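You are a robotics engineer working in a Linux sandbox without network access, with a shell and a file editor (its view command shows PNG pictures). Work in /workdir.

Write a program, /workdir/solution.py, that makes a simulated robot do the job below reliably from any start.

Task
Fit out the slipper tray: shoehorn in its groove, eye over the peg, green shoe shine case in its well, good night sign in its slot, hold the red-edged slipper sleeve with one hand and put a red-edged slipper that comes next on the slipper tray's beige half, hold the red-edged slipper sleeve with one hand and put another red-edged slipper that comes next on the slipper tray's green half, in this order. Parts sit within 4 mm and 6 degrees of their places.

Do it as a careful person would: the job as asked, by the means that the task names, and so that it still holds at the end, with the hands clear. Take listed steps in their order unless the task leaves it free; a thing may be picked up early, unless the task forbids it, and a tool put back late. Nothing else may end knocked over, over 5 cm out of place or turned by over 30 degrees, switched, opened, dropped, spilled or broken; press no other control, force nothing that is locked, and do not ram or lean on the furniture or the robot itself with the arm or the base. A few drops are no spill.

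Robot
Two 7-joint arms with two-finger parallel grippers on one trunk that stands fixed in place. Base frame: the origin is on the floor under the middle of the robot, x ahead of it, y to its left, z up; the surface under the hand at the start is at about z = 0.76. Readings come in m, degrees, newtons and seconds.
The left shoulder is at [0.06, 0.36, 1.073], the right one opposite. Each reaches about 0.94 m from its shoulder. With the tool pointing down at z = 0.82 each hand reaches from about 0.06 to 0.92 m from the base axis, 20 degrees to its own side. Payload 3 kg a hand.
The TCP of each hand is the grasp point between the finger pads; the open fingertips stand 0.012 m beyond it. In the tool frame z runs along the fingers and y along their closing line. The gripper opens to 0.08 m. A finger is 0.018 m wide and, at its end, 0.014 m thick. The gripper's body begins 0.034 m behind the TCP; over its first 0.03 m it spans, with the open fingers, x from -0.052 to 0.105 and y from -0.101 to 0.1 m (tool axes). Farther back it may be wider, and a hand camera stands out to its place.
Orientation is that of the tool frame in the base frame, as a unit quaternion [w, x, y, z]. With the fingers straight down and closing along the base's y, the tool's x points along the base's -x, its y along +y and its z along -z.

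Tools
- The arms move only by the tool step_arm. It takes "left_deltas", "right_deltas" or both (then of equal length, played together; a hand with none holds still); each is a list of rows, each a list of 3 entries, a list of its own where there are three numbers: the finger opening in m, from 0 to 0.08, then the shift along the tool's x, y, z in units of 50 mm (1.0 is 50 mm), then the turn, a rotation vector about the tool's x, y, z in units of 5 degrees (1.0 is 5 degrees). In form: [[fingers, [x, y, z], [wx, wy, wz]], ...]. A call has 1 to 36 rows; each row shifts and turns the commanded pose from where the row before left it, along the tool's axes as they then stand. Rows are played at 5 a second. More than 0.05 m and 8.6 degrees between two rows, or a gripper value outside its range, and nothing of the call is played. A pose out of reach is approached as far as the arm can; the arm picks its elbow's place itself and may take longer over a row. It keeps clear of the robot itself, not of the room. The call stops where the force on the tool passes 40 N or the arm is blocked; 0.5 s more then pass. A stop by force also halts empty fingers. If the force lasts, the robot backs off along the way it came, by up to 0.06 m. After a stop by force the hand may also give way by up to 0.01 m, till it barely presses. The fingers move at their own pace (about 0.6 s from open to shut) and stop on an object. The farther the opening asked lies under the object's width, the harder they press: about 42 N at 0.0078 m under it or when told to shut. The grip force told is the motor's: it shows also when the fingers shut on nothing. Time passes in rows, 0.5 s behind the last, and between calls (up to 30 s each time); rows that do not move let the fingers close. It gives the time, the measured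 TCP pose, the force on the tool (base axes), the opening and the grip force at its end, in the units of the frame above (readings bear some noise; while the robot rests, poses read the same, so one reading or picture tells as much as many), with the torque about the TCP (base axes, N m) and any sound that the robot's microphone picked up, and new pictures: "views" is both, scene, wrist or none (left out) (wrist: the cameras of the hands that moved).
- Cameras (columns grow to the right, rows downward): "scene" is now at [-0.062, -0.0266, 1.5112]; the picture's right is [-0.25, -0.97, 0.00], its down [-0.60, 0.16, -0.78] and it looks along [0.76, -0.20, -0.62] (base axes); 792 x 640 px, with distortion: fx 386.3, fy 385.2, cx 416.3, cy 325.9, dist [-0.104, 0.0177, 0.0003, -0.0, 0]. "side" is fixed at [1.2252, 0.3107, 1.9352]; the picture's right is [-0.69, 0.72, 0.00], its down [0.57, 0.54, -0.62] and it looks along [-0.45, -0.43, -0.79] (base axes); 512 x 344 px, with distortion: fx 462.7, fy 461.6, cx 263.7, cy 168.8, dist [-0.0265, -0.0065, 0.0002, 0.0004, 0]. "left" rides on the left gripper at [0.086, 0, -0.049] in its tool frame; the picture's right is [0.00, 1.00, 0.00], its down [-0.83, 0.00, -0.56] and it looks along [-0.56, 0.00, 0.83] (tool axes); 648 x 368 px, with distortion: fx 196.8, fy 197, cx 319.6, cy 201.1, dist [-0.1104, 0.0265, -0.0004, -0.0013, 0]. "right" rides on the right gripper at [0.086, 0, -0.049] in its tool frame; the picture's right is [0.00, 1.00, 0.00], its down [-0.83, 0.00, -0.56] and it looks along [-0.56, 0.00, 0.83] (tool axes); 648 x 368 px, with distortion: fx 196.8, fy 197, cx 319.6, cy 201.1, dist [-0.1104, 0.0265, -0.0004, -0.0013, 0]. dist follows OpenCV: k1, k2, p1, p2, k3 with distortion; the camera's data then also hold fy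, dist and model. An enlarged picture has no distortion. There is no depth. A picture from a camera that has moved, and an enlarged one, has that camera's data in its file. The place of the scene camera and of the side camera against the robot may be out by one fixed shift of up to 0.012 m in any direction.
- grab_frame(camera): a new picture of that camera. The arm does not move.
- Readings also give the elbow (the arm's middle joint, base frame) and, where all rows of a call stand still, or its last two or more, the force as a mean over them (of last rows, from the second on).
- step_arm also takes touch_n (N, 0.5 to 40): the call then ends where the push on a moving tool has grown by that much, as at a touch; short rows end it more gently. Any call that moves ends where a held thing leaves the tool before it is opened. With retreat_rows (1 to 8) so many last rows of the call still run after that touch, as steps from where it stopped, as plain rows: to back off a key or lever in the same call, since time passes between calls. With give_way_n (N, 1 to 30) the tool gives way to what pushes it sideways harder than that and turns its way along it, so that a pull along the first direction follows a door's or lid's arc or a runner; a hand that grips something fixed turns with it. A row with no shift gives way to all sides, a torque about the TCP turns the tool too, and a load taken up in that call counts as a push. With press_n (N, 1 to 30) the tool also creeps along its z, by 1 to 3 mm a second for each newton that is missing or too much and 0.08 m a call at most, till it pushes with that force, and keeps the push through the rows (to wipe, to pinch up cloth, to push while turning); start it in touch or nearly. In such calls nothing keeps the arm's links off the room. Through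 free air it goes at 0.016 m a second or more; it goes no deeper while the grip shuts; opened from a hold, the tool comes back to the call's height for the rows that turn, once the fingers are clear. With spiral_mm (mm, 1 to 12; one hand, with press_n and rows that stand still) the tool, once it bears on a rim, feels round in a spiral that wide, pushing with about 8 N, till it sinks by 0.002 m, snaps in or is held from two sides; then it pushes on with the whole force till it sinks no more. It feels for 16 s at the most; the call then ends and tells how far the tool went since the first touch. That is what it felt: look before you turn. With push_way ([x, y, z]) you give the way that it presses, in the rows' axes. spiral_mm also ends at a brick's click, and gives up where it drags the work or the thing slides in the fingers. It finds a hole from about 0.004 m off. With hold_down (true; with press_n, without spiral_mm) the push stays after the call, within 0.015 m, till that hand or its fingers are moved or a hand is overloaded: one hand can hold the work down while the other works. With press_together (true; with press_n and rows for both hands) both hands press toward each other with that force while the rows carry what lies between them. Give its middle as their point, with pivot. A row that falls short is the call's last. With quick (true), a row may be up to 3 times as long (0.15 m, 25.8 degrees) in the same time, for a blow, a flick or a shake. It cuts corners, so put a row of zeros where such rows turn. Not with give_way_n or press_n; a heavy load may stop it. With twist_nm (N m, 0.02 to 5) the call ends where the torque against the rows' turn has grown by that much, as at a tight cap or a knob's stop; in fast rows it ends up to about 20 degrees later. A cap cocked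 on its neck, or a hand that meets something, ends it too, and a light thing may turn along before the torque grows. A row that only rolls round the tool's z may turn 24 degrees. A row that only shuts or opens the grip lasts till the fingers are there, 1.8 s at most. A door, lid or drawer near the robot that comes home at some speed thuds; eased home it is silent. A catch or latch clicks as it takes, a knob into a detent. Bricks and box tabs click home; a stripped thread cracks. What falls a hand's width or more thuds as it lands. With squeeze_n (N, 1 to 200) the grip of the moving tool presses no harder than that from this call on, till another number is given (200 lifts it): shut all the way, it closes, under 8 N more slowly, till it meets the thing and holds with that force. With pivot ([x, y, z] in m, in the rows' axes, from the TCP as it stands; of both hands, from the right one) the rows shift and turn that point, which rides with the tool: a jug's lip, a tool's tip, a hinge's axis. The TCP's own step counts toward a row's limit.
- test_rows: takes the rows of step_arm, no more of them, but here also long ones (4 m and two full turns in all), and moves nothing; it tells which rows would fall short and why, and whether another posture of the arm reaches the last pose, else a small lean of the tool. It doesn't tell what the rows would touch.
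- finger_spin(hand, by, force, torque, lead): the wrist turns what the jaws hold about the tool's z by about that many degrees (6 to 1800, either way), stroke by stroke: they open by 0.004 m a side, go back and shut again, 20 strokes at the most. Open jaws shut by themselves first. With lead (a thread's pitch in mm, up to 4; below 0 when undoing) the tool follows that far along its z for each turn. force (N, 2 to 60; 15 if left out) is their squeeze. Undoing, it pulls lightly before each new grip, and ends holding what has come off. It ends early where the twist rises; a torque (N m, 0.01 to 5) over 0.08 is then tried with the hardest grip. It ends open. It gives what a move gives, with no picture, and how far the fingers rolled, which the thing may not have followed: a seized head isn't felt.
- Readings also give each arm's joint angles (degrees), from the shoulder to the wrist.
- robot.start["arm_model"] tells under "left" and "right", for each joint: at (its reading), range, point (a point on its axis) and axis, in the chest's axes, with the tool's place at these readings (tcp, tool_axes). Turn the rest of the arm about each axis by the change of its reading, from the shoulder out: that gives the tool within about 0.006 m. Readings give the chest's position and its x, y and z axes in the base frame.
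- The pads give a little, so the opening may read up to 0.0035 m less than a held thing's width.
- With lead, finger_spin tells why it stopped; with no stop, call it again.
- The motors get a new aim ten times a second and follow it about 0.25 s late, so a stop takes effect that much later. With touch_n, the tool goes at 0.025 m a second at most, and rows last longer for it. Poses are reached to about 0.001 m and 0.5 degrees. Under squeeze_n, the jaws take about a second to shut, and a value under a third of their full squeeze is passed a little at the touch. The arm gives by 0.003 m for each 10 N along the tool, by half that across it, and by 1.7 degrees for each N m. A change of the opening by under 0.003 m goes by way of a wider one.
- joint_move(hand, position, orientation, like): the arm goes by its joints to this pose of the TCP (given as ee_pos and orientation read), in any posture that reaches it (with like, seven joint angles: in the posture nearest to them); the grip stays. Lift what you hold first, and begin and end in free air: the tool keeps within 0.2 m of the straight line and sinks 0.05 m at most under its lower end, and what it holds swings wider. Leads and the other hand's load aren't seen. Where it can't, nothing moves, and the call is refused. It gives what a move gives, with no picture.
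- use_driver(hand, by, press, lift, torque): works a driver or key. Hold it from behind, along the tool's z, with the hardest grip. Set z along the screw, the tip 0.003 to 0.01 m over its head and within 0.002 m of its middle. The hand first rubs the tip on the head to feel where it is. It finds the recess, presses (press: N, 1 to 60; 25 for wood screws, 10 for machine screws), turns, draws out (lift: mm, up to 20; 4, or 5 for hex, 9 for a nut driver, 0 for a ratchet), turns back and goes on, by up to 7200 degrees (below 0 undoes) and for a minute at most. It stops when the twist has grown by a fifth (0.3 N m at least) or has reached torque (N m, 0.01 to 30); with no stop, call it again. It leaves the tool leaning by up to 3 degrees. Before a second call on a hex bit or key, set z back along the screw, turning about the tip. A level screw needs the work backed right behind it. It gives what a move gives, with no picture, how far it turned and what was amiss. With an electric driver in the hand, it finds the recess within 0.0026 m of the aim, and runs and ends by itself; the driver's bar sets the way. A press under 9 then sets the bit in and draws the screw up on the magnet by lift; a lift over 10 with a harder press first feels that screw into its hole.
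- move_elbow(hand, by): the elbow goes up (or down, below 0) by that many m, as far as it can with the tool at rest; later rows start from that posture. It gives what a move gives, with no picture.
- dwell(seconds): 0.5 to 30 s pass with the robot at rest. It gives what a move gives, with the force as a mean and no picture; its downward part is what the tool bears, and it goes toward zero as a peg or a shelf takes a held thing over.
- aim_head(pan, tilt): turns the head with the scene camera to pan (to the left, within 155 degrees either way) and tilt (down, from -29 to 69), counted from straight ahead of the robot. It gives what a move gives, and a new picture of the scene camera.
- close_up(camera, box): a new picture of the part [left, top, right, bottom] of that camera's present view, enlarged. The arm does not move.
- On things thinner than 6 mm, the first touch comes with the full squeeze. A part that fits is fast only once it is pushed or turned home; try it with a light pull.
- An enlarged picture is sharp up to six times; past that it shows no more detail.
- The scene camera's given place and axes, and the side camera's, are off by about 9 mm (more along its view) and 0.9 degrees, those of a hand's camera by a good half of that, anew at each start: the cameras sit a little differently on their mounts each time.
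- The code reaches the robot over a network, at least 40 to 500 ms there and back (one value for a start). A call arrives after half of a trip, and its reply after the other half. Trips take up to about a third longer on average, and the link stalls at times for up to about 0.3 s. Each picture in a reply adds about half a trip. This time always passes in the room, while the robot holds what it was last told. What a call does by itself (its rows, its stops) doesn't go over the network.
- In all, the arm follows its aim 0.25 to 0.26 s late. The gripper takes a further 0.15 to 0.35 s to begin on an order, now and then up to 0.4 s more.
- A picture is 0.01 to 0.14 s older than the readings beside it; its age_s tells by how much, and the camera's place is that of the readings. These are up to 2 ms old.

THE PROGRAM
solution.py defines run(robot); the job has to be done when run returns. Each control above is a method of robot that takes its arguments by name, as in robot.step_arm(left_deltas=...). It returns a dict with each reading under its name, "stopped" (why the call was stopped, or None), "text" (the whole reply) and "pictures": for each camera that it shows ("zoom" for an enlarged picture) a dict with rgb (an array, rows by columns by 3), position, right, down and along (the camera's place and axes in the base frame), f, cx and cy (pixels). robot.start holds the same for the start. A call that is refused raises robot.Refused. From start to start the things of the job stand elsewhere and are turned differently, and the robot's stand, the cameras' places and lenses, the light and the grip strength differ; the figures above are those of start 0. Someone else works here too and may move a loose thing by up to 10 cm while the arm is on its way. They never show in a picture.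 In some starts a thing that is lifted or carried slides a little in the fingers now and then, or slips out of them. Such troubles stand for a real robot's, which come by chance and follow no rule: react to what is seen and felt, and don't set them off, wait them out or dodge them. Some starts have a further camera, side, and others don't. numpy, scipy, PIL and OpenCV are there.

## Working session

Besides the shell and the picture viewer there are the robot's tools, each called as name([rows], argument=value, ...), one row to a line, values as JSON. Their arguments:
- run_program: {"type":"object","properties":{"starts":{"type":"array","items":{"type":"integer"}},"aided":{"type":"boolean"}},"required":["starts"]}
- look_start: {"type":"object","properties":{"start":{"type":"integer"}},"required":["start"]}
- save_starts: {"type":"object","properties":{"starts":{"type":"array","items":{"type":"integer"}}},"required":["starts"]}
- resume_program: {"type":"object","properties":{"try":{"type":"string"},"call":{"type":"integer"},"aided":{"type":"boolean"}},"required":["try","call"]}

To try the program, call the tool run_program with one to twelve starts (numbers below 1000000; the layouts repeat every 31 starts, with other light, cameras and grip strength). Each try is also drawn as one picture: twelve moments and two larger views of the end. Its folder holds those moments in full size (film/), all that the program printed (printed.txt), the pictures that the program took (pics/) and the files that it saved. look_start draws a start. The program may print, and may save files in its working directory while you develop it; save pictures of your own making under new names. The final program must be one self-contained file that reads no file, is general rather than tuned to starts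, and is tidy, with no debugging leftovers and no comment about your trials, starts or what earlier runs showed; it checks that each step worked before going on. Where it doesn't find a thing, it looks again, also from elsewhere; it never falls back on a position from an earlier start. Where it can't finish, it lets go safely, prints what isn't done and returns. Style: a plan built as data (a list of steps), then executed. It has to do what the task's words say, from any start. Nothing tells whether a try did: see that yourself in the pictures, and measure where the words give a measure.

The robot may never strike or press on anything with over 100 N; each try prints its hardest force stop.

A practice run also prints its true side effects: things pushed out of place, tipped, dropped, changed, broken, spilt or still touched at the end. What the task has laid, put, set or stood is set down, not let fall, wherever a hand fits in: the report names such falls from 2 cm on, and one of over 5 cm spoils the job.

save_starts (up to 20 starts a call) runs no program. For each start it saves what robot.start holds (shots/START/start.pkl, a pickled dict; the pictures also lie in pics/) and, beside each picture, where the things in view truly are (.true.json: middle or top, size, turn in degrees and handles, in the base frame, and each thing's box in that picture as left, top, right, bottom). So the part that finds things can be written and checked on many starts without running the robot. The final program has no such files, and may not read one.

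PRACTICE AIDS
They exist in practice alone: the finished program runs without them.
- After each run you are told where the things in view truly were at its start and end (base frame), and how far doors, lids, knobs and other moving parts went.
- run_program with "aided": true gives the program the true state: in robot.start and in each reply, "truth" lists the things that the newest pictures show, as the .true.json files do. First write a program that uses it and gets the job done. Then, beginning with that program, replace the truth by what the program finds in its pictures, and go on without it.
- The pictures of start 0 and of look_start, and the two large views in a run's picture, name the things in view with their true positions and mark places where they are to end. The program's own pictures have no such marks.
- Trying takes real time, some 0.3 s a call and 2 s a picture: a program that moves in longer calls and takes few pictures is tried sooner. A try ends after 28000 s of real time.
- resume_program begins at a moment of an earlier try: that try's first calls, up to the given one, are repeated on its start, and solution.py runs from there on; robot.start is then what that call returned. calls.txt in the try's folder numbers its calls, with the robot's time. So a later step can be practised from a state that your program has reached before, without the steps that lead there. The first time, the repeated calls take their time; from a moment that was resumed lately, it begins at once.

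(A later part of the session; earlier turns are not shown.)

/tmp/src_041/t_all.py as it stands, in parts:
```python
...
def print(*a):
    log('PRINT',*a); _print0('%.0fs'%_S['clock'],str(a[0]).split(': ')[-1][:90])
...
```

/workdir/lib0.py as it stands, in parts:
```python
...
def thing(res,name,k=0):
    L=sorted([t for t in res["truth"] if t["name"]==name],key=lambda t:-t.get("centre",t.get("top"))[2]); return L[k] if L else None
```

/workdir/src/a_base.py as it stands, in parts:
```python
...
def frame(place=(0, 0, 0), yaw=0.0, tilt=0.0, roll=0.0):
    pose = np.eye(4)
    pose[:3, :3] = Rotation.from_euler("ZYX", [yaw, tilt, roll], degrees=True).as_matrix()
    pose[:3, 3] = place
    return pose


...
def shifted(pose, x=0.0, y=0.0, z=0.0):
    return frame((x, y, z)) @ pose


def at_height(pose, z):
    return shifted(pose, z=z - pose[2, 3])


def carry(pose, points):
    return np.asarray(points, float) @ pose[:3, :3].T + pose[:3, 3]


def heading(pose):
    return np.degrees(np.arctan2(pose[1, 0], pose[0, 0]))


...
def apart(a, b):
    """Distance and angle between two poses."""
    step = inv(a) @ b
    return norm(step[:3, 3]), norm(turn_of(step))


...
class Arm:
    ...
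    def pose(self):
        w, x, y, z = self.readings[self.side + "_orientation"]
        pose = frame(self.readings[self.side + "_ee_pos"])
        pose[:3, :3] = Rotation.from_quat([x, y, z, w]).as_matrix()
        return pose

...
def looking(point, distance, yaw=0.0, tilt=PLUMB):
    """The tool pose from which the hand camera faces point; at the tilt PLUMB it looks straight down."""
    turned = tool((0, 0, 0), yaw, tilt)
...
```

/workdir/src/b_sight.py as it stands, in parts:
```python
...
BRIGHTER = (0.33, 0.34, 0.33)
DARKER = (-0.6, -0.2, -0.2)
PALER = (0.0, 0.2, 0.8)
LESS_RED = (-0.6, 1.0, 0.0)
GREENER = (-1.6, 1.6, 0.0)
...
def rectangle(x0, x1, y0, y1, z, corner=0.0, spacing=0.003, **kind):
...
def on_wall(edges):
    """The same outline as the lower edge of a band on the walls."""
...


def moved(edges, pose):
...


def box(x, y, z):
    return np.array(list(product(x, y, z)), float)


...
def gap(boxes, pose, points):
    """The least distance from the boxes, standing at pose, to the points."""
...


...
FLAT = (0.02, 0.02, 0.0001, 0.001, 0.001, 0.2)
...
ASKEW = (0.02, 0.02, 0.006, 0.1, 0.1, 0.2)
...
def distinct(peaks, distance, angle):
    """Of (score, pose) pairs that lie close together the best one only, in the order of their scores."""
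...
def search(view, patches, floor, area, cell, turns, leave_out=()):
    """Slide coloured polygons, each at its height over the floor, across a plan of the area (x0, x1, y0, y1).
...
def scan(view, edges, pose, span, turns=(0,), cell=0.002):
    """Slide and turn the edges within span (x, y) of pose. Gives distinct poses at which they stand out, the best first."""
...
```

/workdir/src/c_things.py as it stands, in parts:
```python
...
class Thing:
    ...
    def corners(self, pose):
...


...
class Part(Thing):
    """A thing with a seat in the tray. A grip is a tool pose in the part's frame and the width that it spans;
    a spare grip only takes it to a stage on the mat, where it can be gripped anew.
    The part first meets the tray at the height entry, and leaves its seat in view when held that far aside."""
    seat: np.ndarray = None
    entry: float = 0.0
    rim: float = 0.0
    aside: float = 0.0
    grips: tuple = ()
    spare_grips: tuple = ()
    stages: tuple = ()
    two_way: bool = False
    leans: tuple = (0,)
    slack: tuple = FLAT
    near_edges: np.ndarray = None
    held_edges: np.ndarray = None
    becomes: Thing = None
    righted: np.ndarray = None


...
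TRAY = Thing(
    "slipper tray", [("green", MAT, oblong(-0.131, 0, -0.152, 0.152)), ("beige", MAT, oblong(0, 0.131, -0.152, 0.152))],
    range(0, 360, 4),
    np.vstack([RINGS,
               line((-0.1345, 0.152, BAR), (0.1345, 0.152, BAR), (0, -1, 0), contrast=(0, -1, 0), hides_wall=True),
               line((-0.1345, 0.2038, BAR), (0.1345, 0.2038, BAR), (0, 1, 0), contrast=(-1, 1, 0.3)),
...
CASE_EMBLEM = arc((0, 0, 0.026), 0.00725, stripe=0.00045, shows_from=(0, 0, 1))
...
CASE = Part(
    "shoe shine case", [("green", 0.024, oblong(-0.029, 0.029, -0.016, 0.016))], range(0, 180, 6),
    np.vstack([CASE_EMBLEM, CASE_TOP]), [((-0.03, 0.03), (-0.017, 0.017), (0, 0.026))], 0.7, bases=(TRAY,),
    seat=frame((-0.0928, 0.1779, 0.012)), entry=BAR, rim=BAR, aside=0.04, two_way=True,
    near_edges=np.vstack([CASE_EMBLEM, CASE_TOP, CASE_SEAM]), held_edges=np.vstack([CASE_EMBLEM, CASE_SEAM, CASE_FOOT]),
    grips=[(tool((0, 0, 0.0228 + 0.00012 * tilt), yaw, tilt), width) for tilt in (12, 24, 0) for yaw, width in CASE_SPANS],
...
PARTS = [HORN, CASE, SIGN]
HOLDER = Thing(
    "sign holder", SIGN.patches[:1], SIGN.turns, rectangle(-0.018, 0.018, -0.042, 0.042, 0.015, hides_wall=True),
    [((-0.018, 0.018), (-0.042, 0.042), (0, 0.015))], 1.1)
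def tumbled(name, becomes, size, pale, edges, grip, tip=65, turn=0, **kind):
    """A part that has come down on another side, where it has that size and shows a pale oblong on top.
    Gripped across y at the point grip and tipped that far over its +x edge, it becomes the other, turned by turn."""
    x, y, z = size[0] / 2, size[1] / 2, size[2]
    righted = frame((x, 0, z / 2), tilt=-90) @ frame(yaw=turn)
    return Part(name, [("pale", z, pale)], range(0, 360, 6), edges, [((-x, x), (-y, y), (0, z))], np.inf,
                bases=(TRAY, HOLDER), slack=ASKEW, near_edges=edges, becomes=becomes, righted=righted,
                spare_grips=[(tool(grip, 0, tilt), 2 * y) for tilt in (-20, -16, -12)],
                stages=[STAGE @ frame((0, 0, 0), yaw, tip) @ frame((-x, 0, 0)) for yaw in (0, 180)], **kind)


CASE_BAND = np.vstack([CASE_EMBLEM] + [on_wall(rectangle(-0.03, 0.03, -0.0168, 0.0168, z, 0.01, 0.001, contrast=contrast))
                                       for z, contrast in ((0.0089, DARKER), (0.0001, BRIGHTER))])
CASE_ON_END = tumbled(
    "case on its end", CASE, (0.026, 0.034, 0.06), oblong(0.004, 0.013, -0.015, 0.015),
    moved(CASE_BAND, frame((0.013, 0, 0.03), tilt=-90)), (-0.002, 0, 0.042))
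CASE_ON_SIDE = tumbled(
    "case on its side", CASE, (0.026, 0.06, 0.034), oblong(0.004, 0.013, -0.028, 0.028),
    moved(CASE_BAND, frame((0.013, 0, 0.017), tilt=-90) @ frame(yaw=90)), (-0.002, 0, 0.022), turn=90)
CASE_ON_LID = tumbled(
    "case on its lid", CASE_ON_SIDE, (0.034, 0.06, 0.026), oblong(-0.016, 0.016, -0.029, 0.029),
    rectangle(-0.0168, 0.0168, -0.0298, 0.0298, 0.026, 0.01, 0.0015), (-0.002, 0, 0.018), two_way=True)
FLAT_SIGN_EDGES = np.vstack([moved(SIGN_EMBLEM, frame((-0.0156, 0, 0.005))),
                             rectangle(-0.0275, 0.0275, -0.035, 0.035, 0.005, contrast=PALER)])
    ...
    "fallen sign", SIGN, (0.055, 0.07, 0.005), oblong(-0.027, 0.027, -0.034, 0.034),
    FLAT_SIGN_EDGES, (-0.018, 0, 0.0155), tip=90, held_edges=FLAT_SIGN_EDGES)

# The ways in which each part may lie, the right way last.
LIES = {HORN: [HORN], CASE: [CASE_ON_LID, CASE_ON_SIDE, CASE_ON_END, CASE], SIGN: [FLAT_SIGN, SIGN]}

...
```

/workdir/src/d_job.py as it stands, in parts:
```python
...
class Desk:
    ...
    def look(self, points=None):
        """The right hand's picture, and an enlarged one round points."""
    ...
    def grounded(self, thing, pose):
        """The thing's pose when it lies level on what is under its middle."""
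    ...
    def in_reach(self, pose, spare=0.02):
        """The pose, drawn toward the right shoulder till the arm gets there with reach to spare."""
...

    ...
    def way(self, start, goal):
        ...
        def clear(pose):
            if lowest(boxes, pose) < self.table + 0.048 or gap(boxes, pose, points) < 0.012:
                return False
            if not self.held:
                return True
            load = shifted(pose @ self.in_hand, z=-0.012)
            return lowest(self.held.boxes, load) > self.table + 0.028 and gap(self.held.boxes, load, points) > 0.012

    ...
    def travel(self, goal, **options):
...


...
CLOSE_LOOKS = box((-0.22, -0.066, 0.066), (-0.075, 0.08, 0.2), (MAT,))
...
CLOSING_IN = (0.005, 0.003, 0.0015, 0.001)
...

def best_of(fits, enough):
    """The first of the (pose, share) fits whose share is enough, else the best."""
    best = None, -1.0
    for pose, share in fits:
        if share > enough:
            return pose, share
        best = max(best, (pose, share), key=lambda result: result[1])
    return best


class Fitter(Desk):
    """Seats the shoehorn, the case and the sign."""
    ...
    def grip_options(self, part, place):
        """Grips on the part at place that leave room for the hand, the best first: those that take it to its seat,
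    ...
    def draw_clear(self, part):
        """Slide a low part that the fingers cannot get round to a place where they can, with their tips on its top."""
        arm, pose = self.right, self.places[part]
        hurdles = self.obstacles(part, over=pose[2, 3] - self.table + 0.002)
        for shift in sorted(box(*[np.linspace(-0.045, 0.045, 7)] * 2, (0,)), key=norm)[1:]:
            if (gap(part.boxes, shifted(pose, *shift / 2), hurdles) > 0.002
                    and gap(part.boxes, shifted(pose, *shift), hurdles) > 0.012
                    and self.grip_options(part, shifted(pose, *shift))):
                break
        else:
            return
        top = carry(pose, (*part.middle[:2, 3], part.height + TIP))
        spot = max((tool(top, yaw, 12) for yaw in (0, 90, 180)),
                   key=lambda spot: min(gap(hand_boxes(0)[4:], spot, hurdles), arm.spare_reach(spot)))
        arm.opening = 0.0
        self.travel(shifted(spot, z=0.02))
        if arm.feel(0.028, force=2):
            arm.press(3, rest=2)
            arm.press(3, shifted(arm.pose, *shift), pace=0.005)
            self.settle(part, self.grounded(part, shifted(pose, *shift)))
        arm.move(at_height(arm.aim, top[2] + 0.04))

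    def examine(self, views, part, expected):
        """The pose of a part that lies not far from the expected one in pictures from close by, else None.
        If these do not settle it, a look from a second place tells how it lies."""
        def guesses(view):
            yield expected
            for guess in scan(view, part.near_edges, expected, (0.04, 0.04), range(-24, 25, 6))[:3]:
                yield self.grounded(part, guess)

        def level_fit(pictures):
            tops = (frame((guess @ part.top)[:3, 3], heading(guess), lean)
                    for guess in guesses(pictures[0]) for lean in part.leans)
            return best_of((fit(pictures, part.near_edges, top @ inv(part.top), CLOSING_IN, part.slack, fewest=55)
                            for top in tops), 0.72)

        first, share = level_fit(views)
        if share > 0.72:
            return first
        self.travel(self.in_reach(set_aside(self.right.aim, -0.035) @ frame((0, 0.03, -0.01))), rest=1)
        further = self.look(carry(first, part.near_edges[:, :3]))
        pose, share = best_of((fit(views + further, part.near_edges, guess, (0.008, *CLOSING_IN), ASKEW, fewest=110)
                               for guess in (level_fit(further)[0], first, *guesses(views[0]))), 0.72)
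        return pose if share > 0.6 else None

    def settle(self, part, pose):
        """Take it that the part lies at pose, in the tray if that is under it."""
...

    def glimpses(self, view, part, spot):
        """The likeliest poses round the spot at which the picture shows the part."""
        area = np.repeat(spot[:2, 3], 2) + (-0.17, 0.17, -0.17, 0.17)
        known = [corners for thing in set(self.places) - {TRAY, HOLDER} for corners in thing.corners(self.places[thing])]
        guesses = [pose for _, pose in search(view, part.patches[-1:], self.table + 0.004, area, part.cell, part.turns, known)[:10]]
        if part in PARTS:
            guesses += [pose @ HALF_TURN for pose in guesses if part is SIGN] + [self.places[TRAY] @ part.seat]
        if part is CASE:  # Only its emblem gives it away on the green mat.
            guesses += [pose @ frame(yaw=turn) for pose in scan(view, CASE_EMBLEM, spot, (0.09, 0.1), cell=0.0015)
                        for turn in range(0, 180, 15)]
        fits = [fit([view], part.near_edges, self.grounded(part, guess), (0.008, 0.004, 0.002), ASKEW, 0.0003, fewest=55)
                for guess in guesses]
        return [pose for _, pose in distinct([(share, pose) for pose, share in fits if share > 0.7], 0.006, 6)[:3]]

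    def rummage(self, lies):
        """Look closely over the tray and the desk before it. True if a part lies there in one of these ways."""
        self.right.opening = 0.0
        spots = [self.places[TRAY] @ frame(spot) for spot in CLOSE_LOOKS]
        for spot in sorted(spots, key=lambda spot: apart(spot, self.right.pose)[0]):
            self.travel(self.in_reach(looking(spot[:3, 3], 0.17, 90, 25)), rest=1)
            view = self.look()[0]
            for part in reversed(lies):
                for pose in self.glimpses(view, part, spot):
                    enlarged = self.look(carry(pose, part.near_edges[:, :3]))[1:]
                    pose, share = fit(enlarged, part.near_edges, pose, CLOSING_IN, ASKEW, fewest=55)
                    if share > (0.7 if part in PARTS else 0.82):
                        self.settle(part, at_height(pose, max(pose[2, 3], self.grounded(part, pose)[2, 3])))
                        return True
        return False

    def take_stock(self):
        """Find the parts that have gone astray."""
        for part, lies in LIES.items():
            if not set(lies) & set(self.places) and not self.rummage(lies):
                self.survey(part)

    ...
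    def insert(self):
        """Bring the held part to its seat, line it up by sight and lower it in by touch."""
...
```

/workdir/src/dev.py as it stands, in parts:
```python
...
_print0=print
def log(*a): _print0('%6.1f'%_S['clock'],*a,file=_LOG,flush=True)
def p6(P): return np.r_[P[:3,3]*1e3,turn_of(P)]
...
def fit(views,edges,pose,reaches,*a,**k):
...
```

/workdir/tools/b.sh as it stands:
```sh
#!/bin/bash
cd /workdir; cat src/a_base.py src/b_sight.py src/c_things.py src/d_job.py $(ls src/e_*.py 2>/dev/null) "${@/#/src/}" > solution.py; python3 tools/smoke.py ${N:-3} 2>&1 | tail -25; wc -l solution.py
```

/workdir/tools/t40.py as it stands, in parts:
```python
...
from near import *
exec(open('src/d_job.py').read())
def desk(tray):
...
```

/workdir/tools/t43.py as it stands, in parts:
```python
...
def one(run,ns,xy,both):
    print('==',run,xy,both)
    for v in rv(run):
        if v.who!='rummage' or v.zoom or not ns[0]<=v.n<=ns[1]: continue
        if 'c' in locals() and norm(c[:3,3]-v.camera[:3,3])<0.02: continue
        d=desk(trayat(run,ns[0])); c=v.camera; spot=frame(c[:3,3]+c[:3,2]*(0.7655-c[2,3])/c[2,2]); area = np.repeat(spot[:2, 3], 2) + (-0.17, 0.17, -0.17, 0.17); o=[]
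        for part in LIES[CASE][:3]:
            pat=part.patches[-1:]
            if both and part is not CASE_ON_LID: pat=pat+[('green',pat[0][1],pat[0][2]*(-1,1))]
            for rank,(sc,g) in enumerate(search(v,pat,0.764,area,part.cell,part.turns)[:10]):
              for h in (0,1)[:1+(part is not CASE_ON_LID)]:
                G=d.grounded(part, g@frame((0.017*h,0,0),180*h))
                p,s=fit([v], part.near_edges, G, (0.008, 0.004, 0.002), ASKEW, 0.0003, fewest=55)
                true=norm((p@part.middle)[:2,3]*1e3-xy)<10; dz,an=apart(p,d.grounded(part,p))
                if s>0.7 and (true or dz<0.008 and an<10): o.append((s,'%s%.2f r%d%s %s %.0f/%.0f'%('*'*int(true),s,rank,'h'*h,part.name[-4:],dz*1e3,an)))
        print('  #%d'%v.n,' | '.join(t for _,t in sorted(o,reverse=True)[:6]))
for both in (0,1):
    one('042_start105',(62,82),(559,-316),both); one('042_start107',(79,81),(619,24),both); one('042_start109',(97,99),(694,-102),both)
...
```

```bash
cd /workdir && cat > tools/t45.py <<'E'
import sys; sys.path.insert(0,'/workdir/tools')
from t40 import *
def model(zg,k,st):
    R=lambda z,**kw:on_wall(rectangle(-0.03, 0.03, -0.0168, 0.0168, z, 0.01, 0.001, **kw))
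    return np.vstack([CASE_EMBLEM,R(0.0089,contrast=DARKER),R(0.0001),R(zg,contrast=np.multiply(DARKER,k),stripe=st)])
T=[]
for run,n,P,M in (('042_start105',78,frame((.5578,-.3172,.76),-47.9),0),('042_start107',81,frame((.6184,.0238,.76),-139.4),0),('042_start109',99,frame((.6934,-.1005,.7655),-166.7),0)):
    for v in rv(run):
        if v.n==n: T.append((run[-3:],v,P))
for zg,k,st in ((0.0098,0.08,0.0008),(0.0098,0.12,0.0008),(0.0098,0.08,0.0012),(0.0102,0.1,0.001)):
    E=moved(model(zg,k,st), frame((0.013, 0, 0.017), tilt=-90) @ frame(yaw=90)); o=[]
    for r,v,P in T:
        s=[fit([v],E,P@H,CLOSING_IN,ASKEW,0.0003,fewest=55) for H in (np.eye(4),frame((0.017,0,0),180))]
        o.append('%s%s %.2f(%.0f/%.0f) %.2f'%(r,'z'*v.zoom,s[0][1],*np.multiply(apart(s[0][0],P),(1e3,1)),s[1][1]))
    print(zg,k,st,' | '.join(o))
E
python3 tools/t45.py
```

```text
0.0098 0.08 0.0008 105 0.78(2/2) 0.62 | 105z 0.76(4/5) 0.62 | 107 0.91(4/5) 0.54 | 107z 0.92(1/3) 0.54 | 109 0.78(8/1) 0.59 | 109z 0.90(7/2) 0.65
0.0098 0.12 0.0008 105 0.80(2/2) 0.62 | 105z 0.76(4/5) 0.62 | 107 0.82(3/4) 0.54 | 107z 0.96(1/3) 0.54 | 109 0.80(8/1) 0.59 | 109z 0.90(7/3) 0.80
0.0098 0.08 0.0012 105 0.80(2/2) 0.62 | 105z 0.76(4/5) 0.62 | 107 0.82(3/4) 0.54 | 107z 0.94(2/4) 0.55 | 109 0.79(7/1) 0.59 | 109z 0.90(5/2) 0.67
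0.0102 0.1 0.001 105 0.80(3/4) 0.62 | 105z 0.76(2/0) 0.62 | 107 0.92(2/1) 0.54 | 107z 0.95(3/5) 0.55 | 109 0.80(6/1) 0.59 | 109z 0.79(2/3) 0.75
```

```bash
cd /workdir && python3 - <<'E'
def sub(f,a,b,n=1):
    s=open(f).read(); assert s.count(a)==n,(f,a,s.count(a)); open(f,'w').write(s.replace(a,b))
def between(f,a,b,new):
    s=open(f).read(); i=s.index(a); j=s.index(b,i) if b else len(s); open(f,'w').write(s[:i]+new+s[j:])
A,C,D,E='src/a_base.py','src/c_things.py','src/d_job.py','src/e_slippers.py'
between(C,'CASE_BAND =','CASE_ON_END =','''# The pale band of the case's base, and the dark gap that tells on which side of it the lid is.
CASE_BAND = np.vstack([on_wall(rectangle(-0.03, 0.03, -0.0168, 0.0168, z, 0.01, 0.001, contrast=contrast, stripe=stripe))
                       for z, contrast, stripe in ((0.0001, BRIGHTER, 0), (0.0089, DARKER, 0), (0.0098, FAR_DARKER, 0.0008))])
''')
sub('src/b_sight.py','DARKER = (-0.6, -0.2, -0.2)\n','DARKER = (-0.6, -0.2, -0.2)\nFAR_DARKER = (-0.048, -0.016, -0.016)\n')
sub(C,'CASE: [CASE_ON_LID, CASE_ON_SIDE, CASE_ON_END, CASE]','CASE: [CASE_ON_END, CASE_ON_LID, CASE_ON_SIDE, CASE]')
sub(C,'bases=(TRAY, HOLDER), slack=ASKEW,','bases=(TRAY, HOLDER), tolerance=0.0003, slack=ASKEW,')
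between(D,'        if part in PARTS:\n            guesses +=','        if part is CASE:','''        guesses += [pose @ frame((*2 * part.patches[-1][2].mean(0), 0), 180) for pose in guesses]
        if part in PARTS:
            guesses.append(self.places[TRAY] @ part.seat)
''')
between(D,'                    pose, share = fit(enlarged','                        return True','''                    pose, share = fit(enlarged, part.near_edges, pose, CLOSING_IN, ASKEW, part.tolerance, fewest=55)
                    ground = self.grounded(part, pose)[2, 3]
                    if share > 0.7 if part in PARTS else share > 0.82 and abs(pose[2, 3] - ground) < 0.009:
                        self.settle(part, at_height(pose, max(pose[2, 3], ground)))
''')
sub(D,'CLOSING_IN, part.slack, fewest=55)','CLOSING_IN, part.slack, part.tolerance, 55)')
sub(D,'(0.008, *CLOSING_IN), ASKEW, fewest=110)','(0.008, *CLOSING_IN), ASKEW, part.tolerance, 110)')
between(D,'        for shift in sorted(box(*[np.linspace','                break','''        for shift in sorted(box(*[np.linspace(-0.09, 0.09, 13)] * 2, (0,)), key=norm)[1:]:
            goal = self.grounded(part, shifted(pose, *shift))
            room = [gap(part.boxes, shifted(pose, *share * shift), hurdles) for share in (0.5, 0.75, 1)]
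            if min(room) > 0.002 and room[-1] > 0.012 and self.grip_options(part, goal):
''')
sub(D,'self.settle(part, self.grounded(part, shifted(pose, *shift)))','self.settle(part, goal)')
s=open('src/dev.py').read()
s+='''_set0=Fitter.settle
def _settle(self,part,pose):
    log('  -- settle',part.name,p6(pose)); _print0('  found',part.name,np.round((pose@part.middle)[:3,3],3).tolist(),round(heading(pose))); return _set0(self,part,pose)
Fitter.settle=_settle
'''
open('src/dev.py','w').write(s)
E
sed -i "s/if s>0.7 and (true or dz<0.008 and an<10)/if s>0.7 and (true or dz<0.009)/; s/for both in (0,1):/for both in (0,):/; s/LIES\[CASE\]\[:3\]/LIES[CASE][:3]/" tools/t43.py; python3 tools/t43.py | awk 'NF>1' | cut -c1-130 | head -24; W=170 tools/ep.sh 042_start109 2 400 | grep -v "fit .*share 0.[0-6]" | sed -n '6,40p' | cut -c1-150
```

```text
== 042_start105 (559, -316) 0
  #62 0.78 r0 side 8/8 | 0.77 r1h side 8/9
  #68 0.83 r3  lid 5/7 | 0.83 r2  lid 5/7
  #74 *0.82 r1 side 4/4 | *0.79 r2h side 5/2
  #80 0.77 r5  lid 6/2 | 0.77 r4  lid 6/2 | 0.71 r6  lid 1/4 | 0.71 r8  lid 6/5 | 0.70 r7  lid 1/4
== 042_start107 (619, 24) 0
  #79 *0.82 r1 side 3/6 | 0.81 r0  lid 7/2 | 0.80 r1  lid 7/2 | *0.79 r0h side 4/7 | 0.72 r9  lid 1/5 | 0.72 r8  lid 1/5
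== 042_start109 (694, -102) 0
  #97 *0.86 r9h  end 13/12 | 0.77 r9  lid 3/8 | 0.77 r8  lid 3/8 | *0.71 r1 side 5/12 | *0.71 r0h side 4/10
== 041_start106 (709, -248) 0
  #138 *0.82 r2  end 2/0 | 0.80 r8  lid 1/7 | *0.80 r3h  end 3/0 | 0.79 r7  lid 1/7
  #140 0.77 r0 side 1/16
  #142 0.81 r5  lid 1/1 | 0.81 r4  lid 1/2
  #144 0.74 r1  lid 1/1 | 0.74 r0  lid 1/1
  #159 0.82 r9  lid 1/8 | *0.81 r0  end 3/1 | *0.80 r3h  end 3/1
  #161 0.81 r2 side 2/17 | 0.74 r0  lid 0/6 | 0.73 r1  lid 0/6
  #163 0.80 r0  lid 0/1 | 0.79 r1  lid 0/1
  #165 0.72 r1  lid 1/2 | 0.72 r0  lid 1/2 | 0.71 r7  lid 5/7 | 0.71 r6  lid 5/7
  #182 0.70 r5h side 3/19
  #184 0.87 r1  lid 0/2 | 0.87 r0  lid 0/2
  #186 0.71 r1  lid 0/1 | 0.71 r0  lid 0/1
  #201 0.75 r1 side 2/25 | 0.73 r7  lid 0/7 | 0.73 r6  lid 0/7 | *0.73 r3h  end 6/10
  #203 0.71 r0  lid 2/6 | 0.70 r1  lid 2/6
  #205 0.87 r1  lid 0/1 | 0.85 r0  lid 0/1
 135.1 fit glimpses #97 share 1.00 change [-2.9 -22.7 -32.3 1. 3.2 7.4] at [678.1 -123.7 733.1 0.9 3.3 13.4]
 135.1 fit glimpses #97 share 0.99 change [2.1 18.3 -29.9 -0.6 -2.6 7.3] at [692.4 -117.1 735.5 -3.8 0.7 -166.7]
 135.1 fit rummage #99 share 1.00 change [0.2 -1. -10.4 -0.4 -0.6 -0.1] at [677.9 -124.5 722.6 0.5 2.7 13.3]
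 142.8 #101 move<_drop_move<travel r 11 [676. -124. 838.9 12.9 -17.7 1. ] w79.9/74.1 g0/0 
 142.8 fit <genexpr> #103 share 0.71 change [-4.9 -1.1 1. -0.8 6.6 -1.6] at [674.6 -105.9 766.4 -1.6 6.4 11.7]
 147.2 #104 move<_drop_move<travel r 3 [632.5 -104.9 847.5 13.1 -17.6 0.9] w79.9/74.1 g0/0 
 147.2 fit <genexpr> #106 share 0.73 change [-0.1 0.8 -1.3 0.4 3.8 1. ] at [679.3 -104.8 764. -0. 3.8 14.3]
 155.5 #108 move<_drop_move<travel r 2 [678.2 -106.7 836.7 13.8 -7.4 0.3] w79.9/74.1 g0/0 
 155.5 fit <genexpr> #110 share 0.70 change [-8.7 -0. 3.2 1.8 9.3 2. ] at [672.1 -106.6 767.7 0.6 9.5 15.8]
 155.5 fit <genexpr> #110 share 0.70 change [-6. -0.1 2.3 1.8 9.3 2. ] at [672.1 -106.6 767.7 0.6 9.5 15.8]
 155.5 fit <genexpr> #110 share 0.71 change [-3. -0.9 -0.1 2.7 8.2 -10. ] at [675.1 -105.2 765.3 0.8 8.6 15.9]
 160.1 #111 move<_drop_move<travel r 3 [636.7 -86.1 846.1 13.8 -7.8 0.2] w79.9/74.1 g0/0 
 160.1 fit <genexpr> #113 share 0.70 change [-6.6 -0.2 1.7 -0.2 6.9 -0.9] at [674.2 -106.3 766.2 -1. 6.9 12.9]
 160.1 fit <genexpr> #113 share 0.70 change [-5.6 -0.4 0.7 -0.3 6.8 -1.1] at [674.5 -106.3 766.1 -1.1 6.8 12.8]
 160.1 fit <genexpr> #113 share 0.70 change [0.4 -0.5 -1.8 -0.9 6. 11. ] at [678.3 -105.5 763.6 -1. 6. 12.9]
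 160.1 fit <genexpr> #113 share 0.70 change [-3.9 0.5 0.9 0.5 6.9 -13. ] at [674.1 -106.3 766.3 -1. 6.9 12.9]
 168.5 #114 move<_drop_move<pick r 2 [677.9 -105.9 815.3 13.2 -4.5 0.1] w79.9/74.1 g0/0 
 170.9 #115 feel<pick<set_upright r 8 [676.1 -104. 788. 13.2 -4.6 -0.1] w79.9/74.1 g0/0 
 172.9 #116 grip<pick<set_upright r 2 [676.1 -104. 788.1 13.2 -4.6 0. ] w79.9/59.3 g0/32 
 174.3 #117 move<_drop_move<nudge r 3 [675.4 -104.2 803.2 13.2 -4.6 0. ] w79.9/59.3 g0/32 
 177.8 #118 move<_drop_move<travel r 14 [720.4 -228.6 803.6 89.1 53.3 -0. ] w79.9/59.3 g0/32 
 179.0 #119 feel<lay_down<set_upright r 7 [720.7 -228.5 803.7 89.2 53.4 0.1] w79.9/59.3 g0/32 STOP stopped in row 2 (right hand): the force on the too
 180.6 #120 grip<let_go<lay_down r 2 [720.6 -228.5 803.7 89.1 53.3 -0. ] w79.9/68.5 g0/0 
 182.0 #121 move<_drop_move<nudge r 3 [720.3 -228.8 842. 89.2 53.3 0.1] w79.9/68.5 g0/0 
 186.1 #123 move<_drop_move<travel r 13 [720.8 -227.2 840. 179.4 12.1 0.1] w79.9/48.4 g0/0 
 189.4 #126 move<_drop_move<travel r 3 [752.8 -258.3 849.9 179.3 12.1 0. ] w79.9/48.4 g0/0 
 189.4 spot shoe shine case None
 189.4 PRINT put the shoe shine case in its well: the shoe shine case is not where it was
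 195.1 #129 move<_drop_move<regroup r 1 [753.1 -259. 850.1 179.3 12.1 0. ] w79.9/48.4 g0/0 
 198.5 #130 move<_drop_move<travel r 13 [719.3 -217.4 852.9 89.9 24.9 -0.1] w79.9/0.0 g0/25 
 198.5 fit glimpses #131 share 0.80 change [-6. -7.9 -4.1 -1. 0.1 2.7] at [897.3 -386.4 755.8 -0.9 -0.6 86.7]
 198.5 fit glimpses #131 share 0.79 change [5.5 7.1 -3.6 0.8 0.2 2.5] at [896.6 -385.9 756.3 0.7 -0.5 -93.5]
 198.5 fit glimpses #131 share 1.00 change [2.5 -0.7 -0.4 -0.3 -3.5 -2.7] at [720.8 -221.2 765. 2.5 -3. 87.3]
 198.5 fit glimpses #131 share 1.00 change [-2.5 0.7 -0.4 0.3 3.6 -2.7] at [720.8 -221.2 765. 3.1 2.6 -92.6]
 198.5 fit glimpses #131 share 0.70 change [0.4 15.3 28.3 4.7 0.9 1.5] at [718.4 -358.4 788.2 4.7 0.9 1.5]
```

```bash
cd /workdir && python3 - <<'E'
def sub(f,a,b,n=1):
    s=open(f).read(); assert s.count(a)==n,(f,a,s.count(a)); open(f,'w').write(s.replace(a,b))
def between(f,a,b,new):
    s=open(f).read(); i=s.index(a); j=s.index(b,i) if b else len(s); open(f,'w').write(s[:i]+new+s[j:])
A,C,D,E='src/a_base.py','src/c_things.py','src/d_job.py','src/e_slippers.py'
sub(C,'tolerance=0.0003, slack=ASKEW,','tolerance=0.0003,')
sub(C,'tip=90, held_edges=FLAT_SIGN_EDGES)','tip=90, slack=ASKEW, held_edges=FLAT_SIGN_EDGES)')
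between(D,'    def glimpses(self','    def take_stock(','''    def glimpses(self, view, part, spot):
        """The likeliest poses of the part round the spot in the picture, each with its share in an enlarged one."""
        area = np.repeat(spot[:2, 3], 2) + (-0.17, 0.17, -0.17, 0.17)
        known = [corners for thing in set(self.places) - {TRAY, HOLDER} for corners in thing.corners(self.places[thing])]
        patch, slack = part.patches[-1], ASKEW if part in PARTS else part.slack
        guesses = [pose for _, pose in search(view, [patch], self.table + 0.004, area, part.cell, part.turns, known)[:10]]
        guesses += [pose @ frame((*2 * patch[2].mean(0), 0), 180) for pose in guesses]
        if part in PARTS:
            guesses.append(self.places[TRAY] @ part.seat)
        if part is CASE:  # Only its emblem gives it away on the green mat.
            guesses += [pose @ frame(yaw=turn) for pose in scan(view, CASE_EMBLEM, spot, (0.09, 0.1), cell=0.0015)
                        for turn in range(0, 180, 15)]
        fits = [fit([view], part.near_edges, self.grounded(part, guess), (0.008, 0.004, 0.002), slack, 0.0003, 55)
                for guess in guesses]
        for _, pose in distinct([(share, pose) for pose, share in fits if share > 0.64], 0.006, 6)[:3]:
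            enlarged = self.look(carry(pose, part.near_edges[:, :3]))[1:]
            yield fit(enlarged, part.near_edges, pose, CLOSING_IN, slack, part.tolerance, 55)

    def rummage(self, lies):
        """Look closely over the tray and the desk before it. True if a part lies there in one of these ways."""
        self.right.opening = 0.0
        spots = [self.places[TRAY] @ frame(spot) for spot in CLOSE_LOOKS]
        for spot in sorted(spots, key=lambda spot: apart(spot, self.right.pose)[0]):
            self.travel(self.in_reach(looking(spot[:3, 3], 0.17, 90, 25)), rest=1)
            view = self.look()[0]
            found, margin = best_of((((part, pose), share - (0.7 if part in PARTS else 0.8))
                                     for part in reversed(lies) for pose, share in self.glimpses(view, part, spot)), 0.15)
            if margin > 0:
                part, pose = found
                self.settle(part, at_height(pose, max(pose[2, 3], self.grounded(part, pose)[2, 3])))
                return True
        return False

''')
sub(D,'''    """The first of the (pose, share) fits whose share is enough, else the best."""
    best = None, -1.0
    for pose, share in fits:
        if share > enough:
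            return pose, share
        best = max(best, (pose, share), key=lambda result: result[1])
    return best''','''    """The first of the (result, score) pairs whose score is enough, else the best."""
    best = None, -1.0
    for result, score in pairs:
        if score > enough:
            return result, score
        best = max(best, (result, score), key=lambda pair: pair[1])
    return best''')
sub(D,'def best_of(fits, enough)','def best_of(pairs, enough)')
E
cat > tools/t45.py <<'E'
import sys; sys.path.insert(0,'/workdir/tools')
from t40 import *
for run,n,P in (('042_start105',78,frame((.5578,-.3172,.76),-47.9)),('042_start107',81,frame((.6184,.0238,.76),-139.4)),('042_start109',99,frame((.6934,-.1005,.7655),-166.7))):
    for v in rv(run):
        if v.n==n:
            s=[fit([v],CASE_ON_SIDE.near_edges,P@H@frame((0.002,0.003,0),3),CLOSING_IN,FLAT,0.0003,55) for H in (np.eye(4),frame((0.017,0,0),180))]
            print(run,v.zoom,'%.2f'%s[0][1],p6(s[0][0]),'%.2f'%s[1][1])
E
python3 tools/t45.py; sed -i 's/(0.008, 0.004, 0.002), ASKEW, 0.0003/(0.008, 0.004, 0.002), FLAT, 0.0003/; s/s>0.7 and/s>0.64 and/' tools/t43.py;  python3 tools/t43.py | awk 'NF>1' | cut -c1-130 | head -16
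```

```text
042_start105 False 0.79 [ 560.44 -313.56  760.02   -0.     -0.    -47.35] 0.59
042_start105 True 0.79 [ 559.45 -314.6   760.02   -0.     -0.    -47.52] 0.59
042_start107 False 0.91 [ 619.01   24.4   760.02    0.      0.   -139.53] 0.63
042_start107 True 0.91 [ 619.21   23.75  759.99   -0.     -0.   -139.57] 0.63
042_start109 False 0.81 [ 693.95 -100.54  765.52   -0.     -0.   -166.62] 0.61
042_start109 True 0.89 [ 693.71 -100.64  765.52   -0.01   -0.   -166.64] 0.65
== 042_start105 (559, -316) 0
  #62 *0.78 r1h side 0/0 | *0.78 r0 side 0/0
  #74 *0.79 r2h side 0/0 | *0.79 r1 side 0/0
  #80 0.65 r1  lid 0/0 | 0.65 r0  lid 0/0 | 0.64 r7  lid 0/0 | 0.64 r6  lid 0/0
== 042_start107 (619, 24) 0
  #79 *0.90 r1 side 0/0 | *0.90 r0h side 0/0 | 0.78 r1  lid 0/0 | 0.78 r0  lid 0/0 | 0.73 r8  lid 0/0 | 0.72 r9  lid 0/0
== 042_start109 (694, -102) 0
  #97 *0.81 r0h side 0/0 | *0.79 r1 side 0/0
== 041_start106 (709, -248) 0
  #138 *0.84 r3h  end 0/0 | *0.83 r2  end 0/0 | 0.66 r8  lid 0/0 | 0.66 r7  lid 0/0 | 0.65 r0  lid 0/0 | 0.65 r3  end 0/0
  #140 0.73 r0  lid 0/0 | 0.72 r1  lid 0/0
  #142 0.82 r5  lid 0/0 | 0.82 r4  lid 0/0
  #144 0.75 r1  lid 0/0 | 0.75 r0  lid 0/0
  #159 *0.83 r3h  end 0/0 | *0.83 r0  end 0/0 | 0.68 r9  lid 0/0 | 0.65 r0  lid 0/0 | 0.64 r3  end 0/0
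  #161 0.76 r1  lid 0/0 | 0.76 r0  lid 0/0
  #163 0.81 r1  lid 0/0 | 0.81 r0  lid 0/0
```

```bash
cd /workdir && python3 - <<'E'
def sub(f,a,b,n=1):
    s=open(f).read(); assert s.count(a)==n,(f,a,s.count(a)); open(f,'w').write(s.replace(a,b))
A,C,D,E='src/a_base.py','src/c_things.py','src/d_job.py','src/e_slippers.py'
sub(C,'    becomes: Thing = None\n','    least_share: float = 0.7\n    becomes: Thing = None\n')
sub(C,'(-0.002, 0, 0.018), two_way=True)','(-0.002, 0, 0.018), two_way=True, least_share=0.88)')
sub(C,'tip=90, slack=ASKEW,','tip=90, slack=ASKEW, least_share=0.82,')
sub(D,'share - (0.7 if part in PARTS else 0.8))','share - part.least_share)')
sub(D,'self.glimpses(view, part, spot)), 0.15)','self.glimpses(view, part, spot)), 0.1)')
E
tools/b.sh dev.py t_all.py; cat src/{a_base,b_sight,c_things,d_job,e_slippers,dev,t_all,t_drop}.py > solution.py
```

```text
0 2 ['0s The slipper tray is fitted out.', 'clock 0.0']
1 2 ['0s The slipper tray is fitted out.']
2 7 ['0s The slipper tray is fitted out.']
1738 solution.py
```

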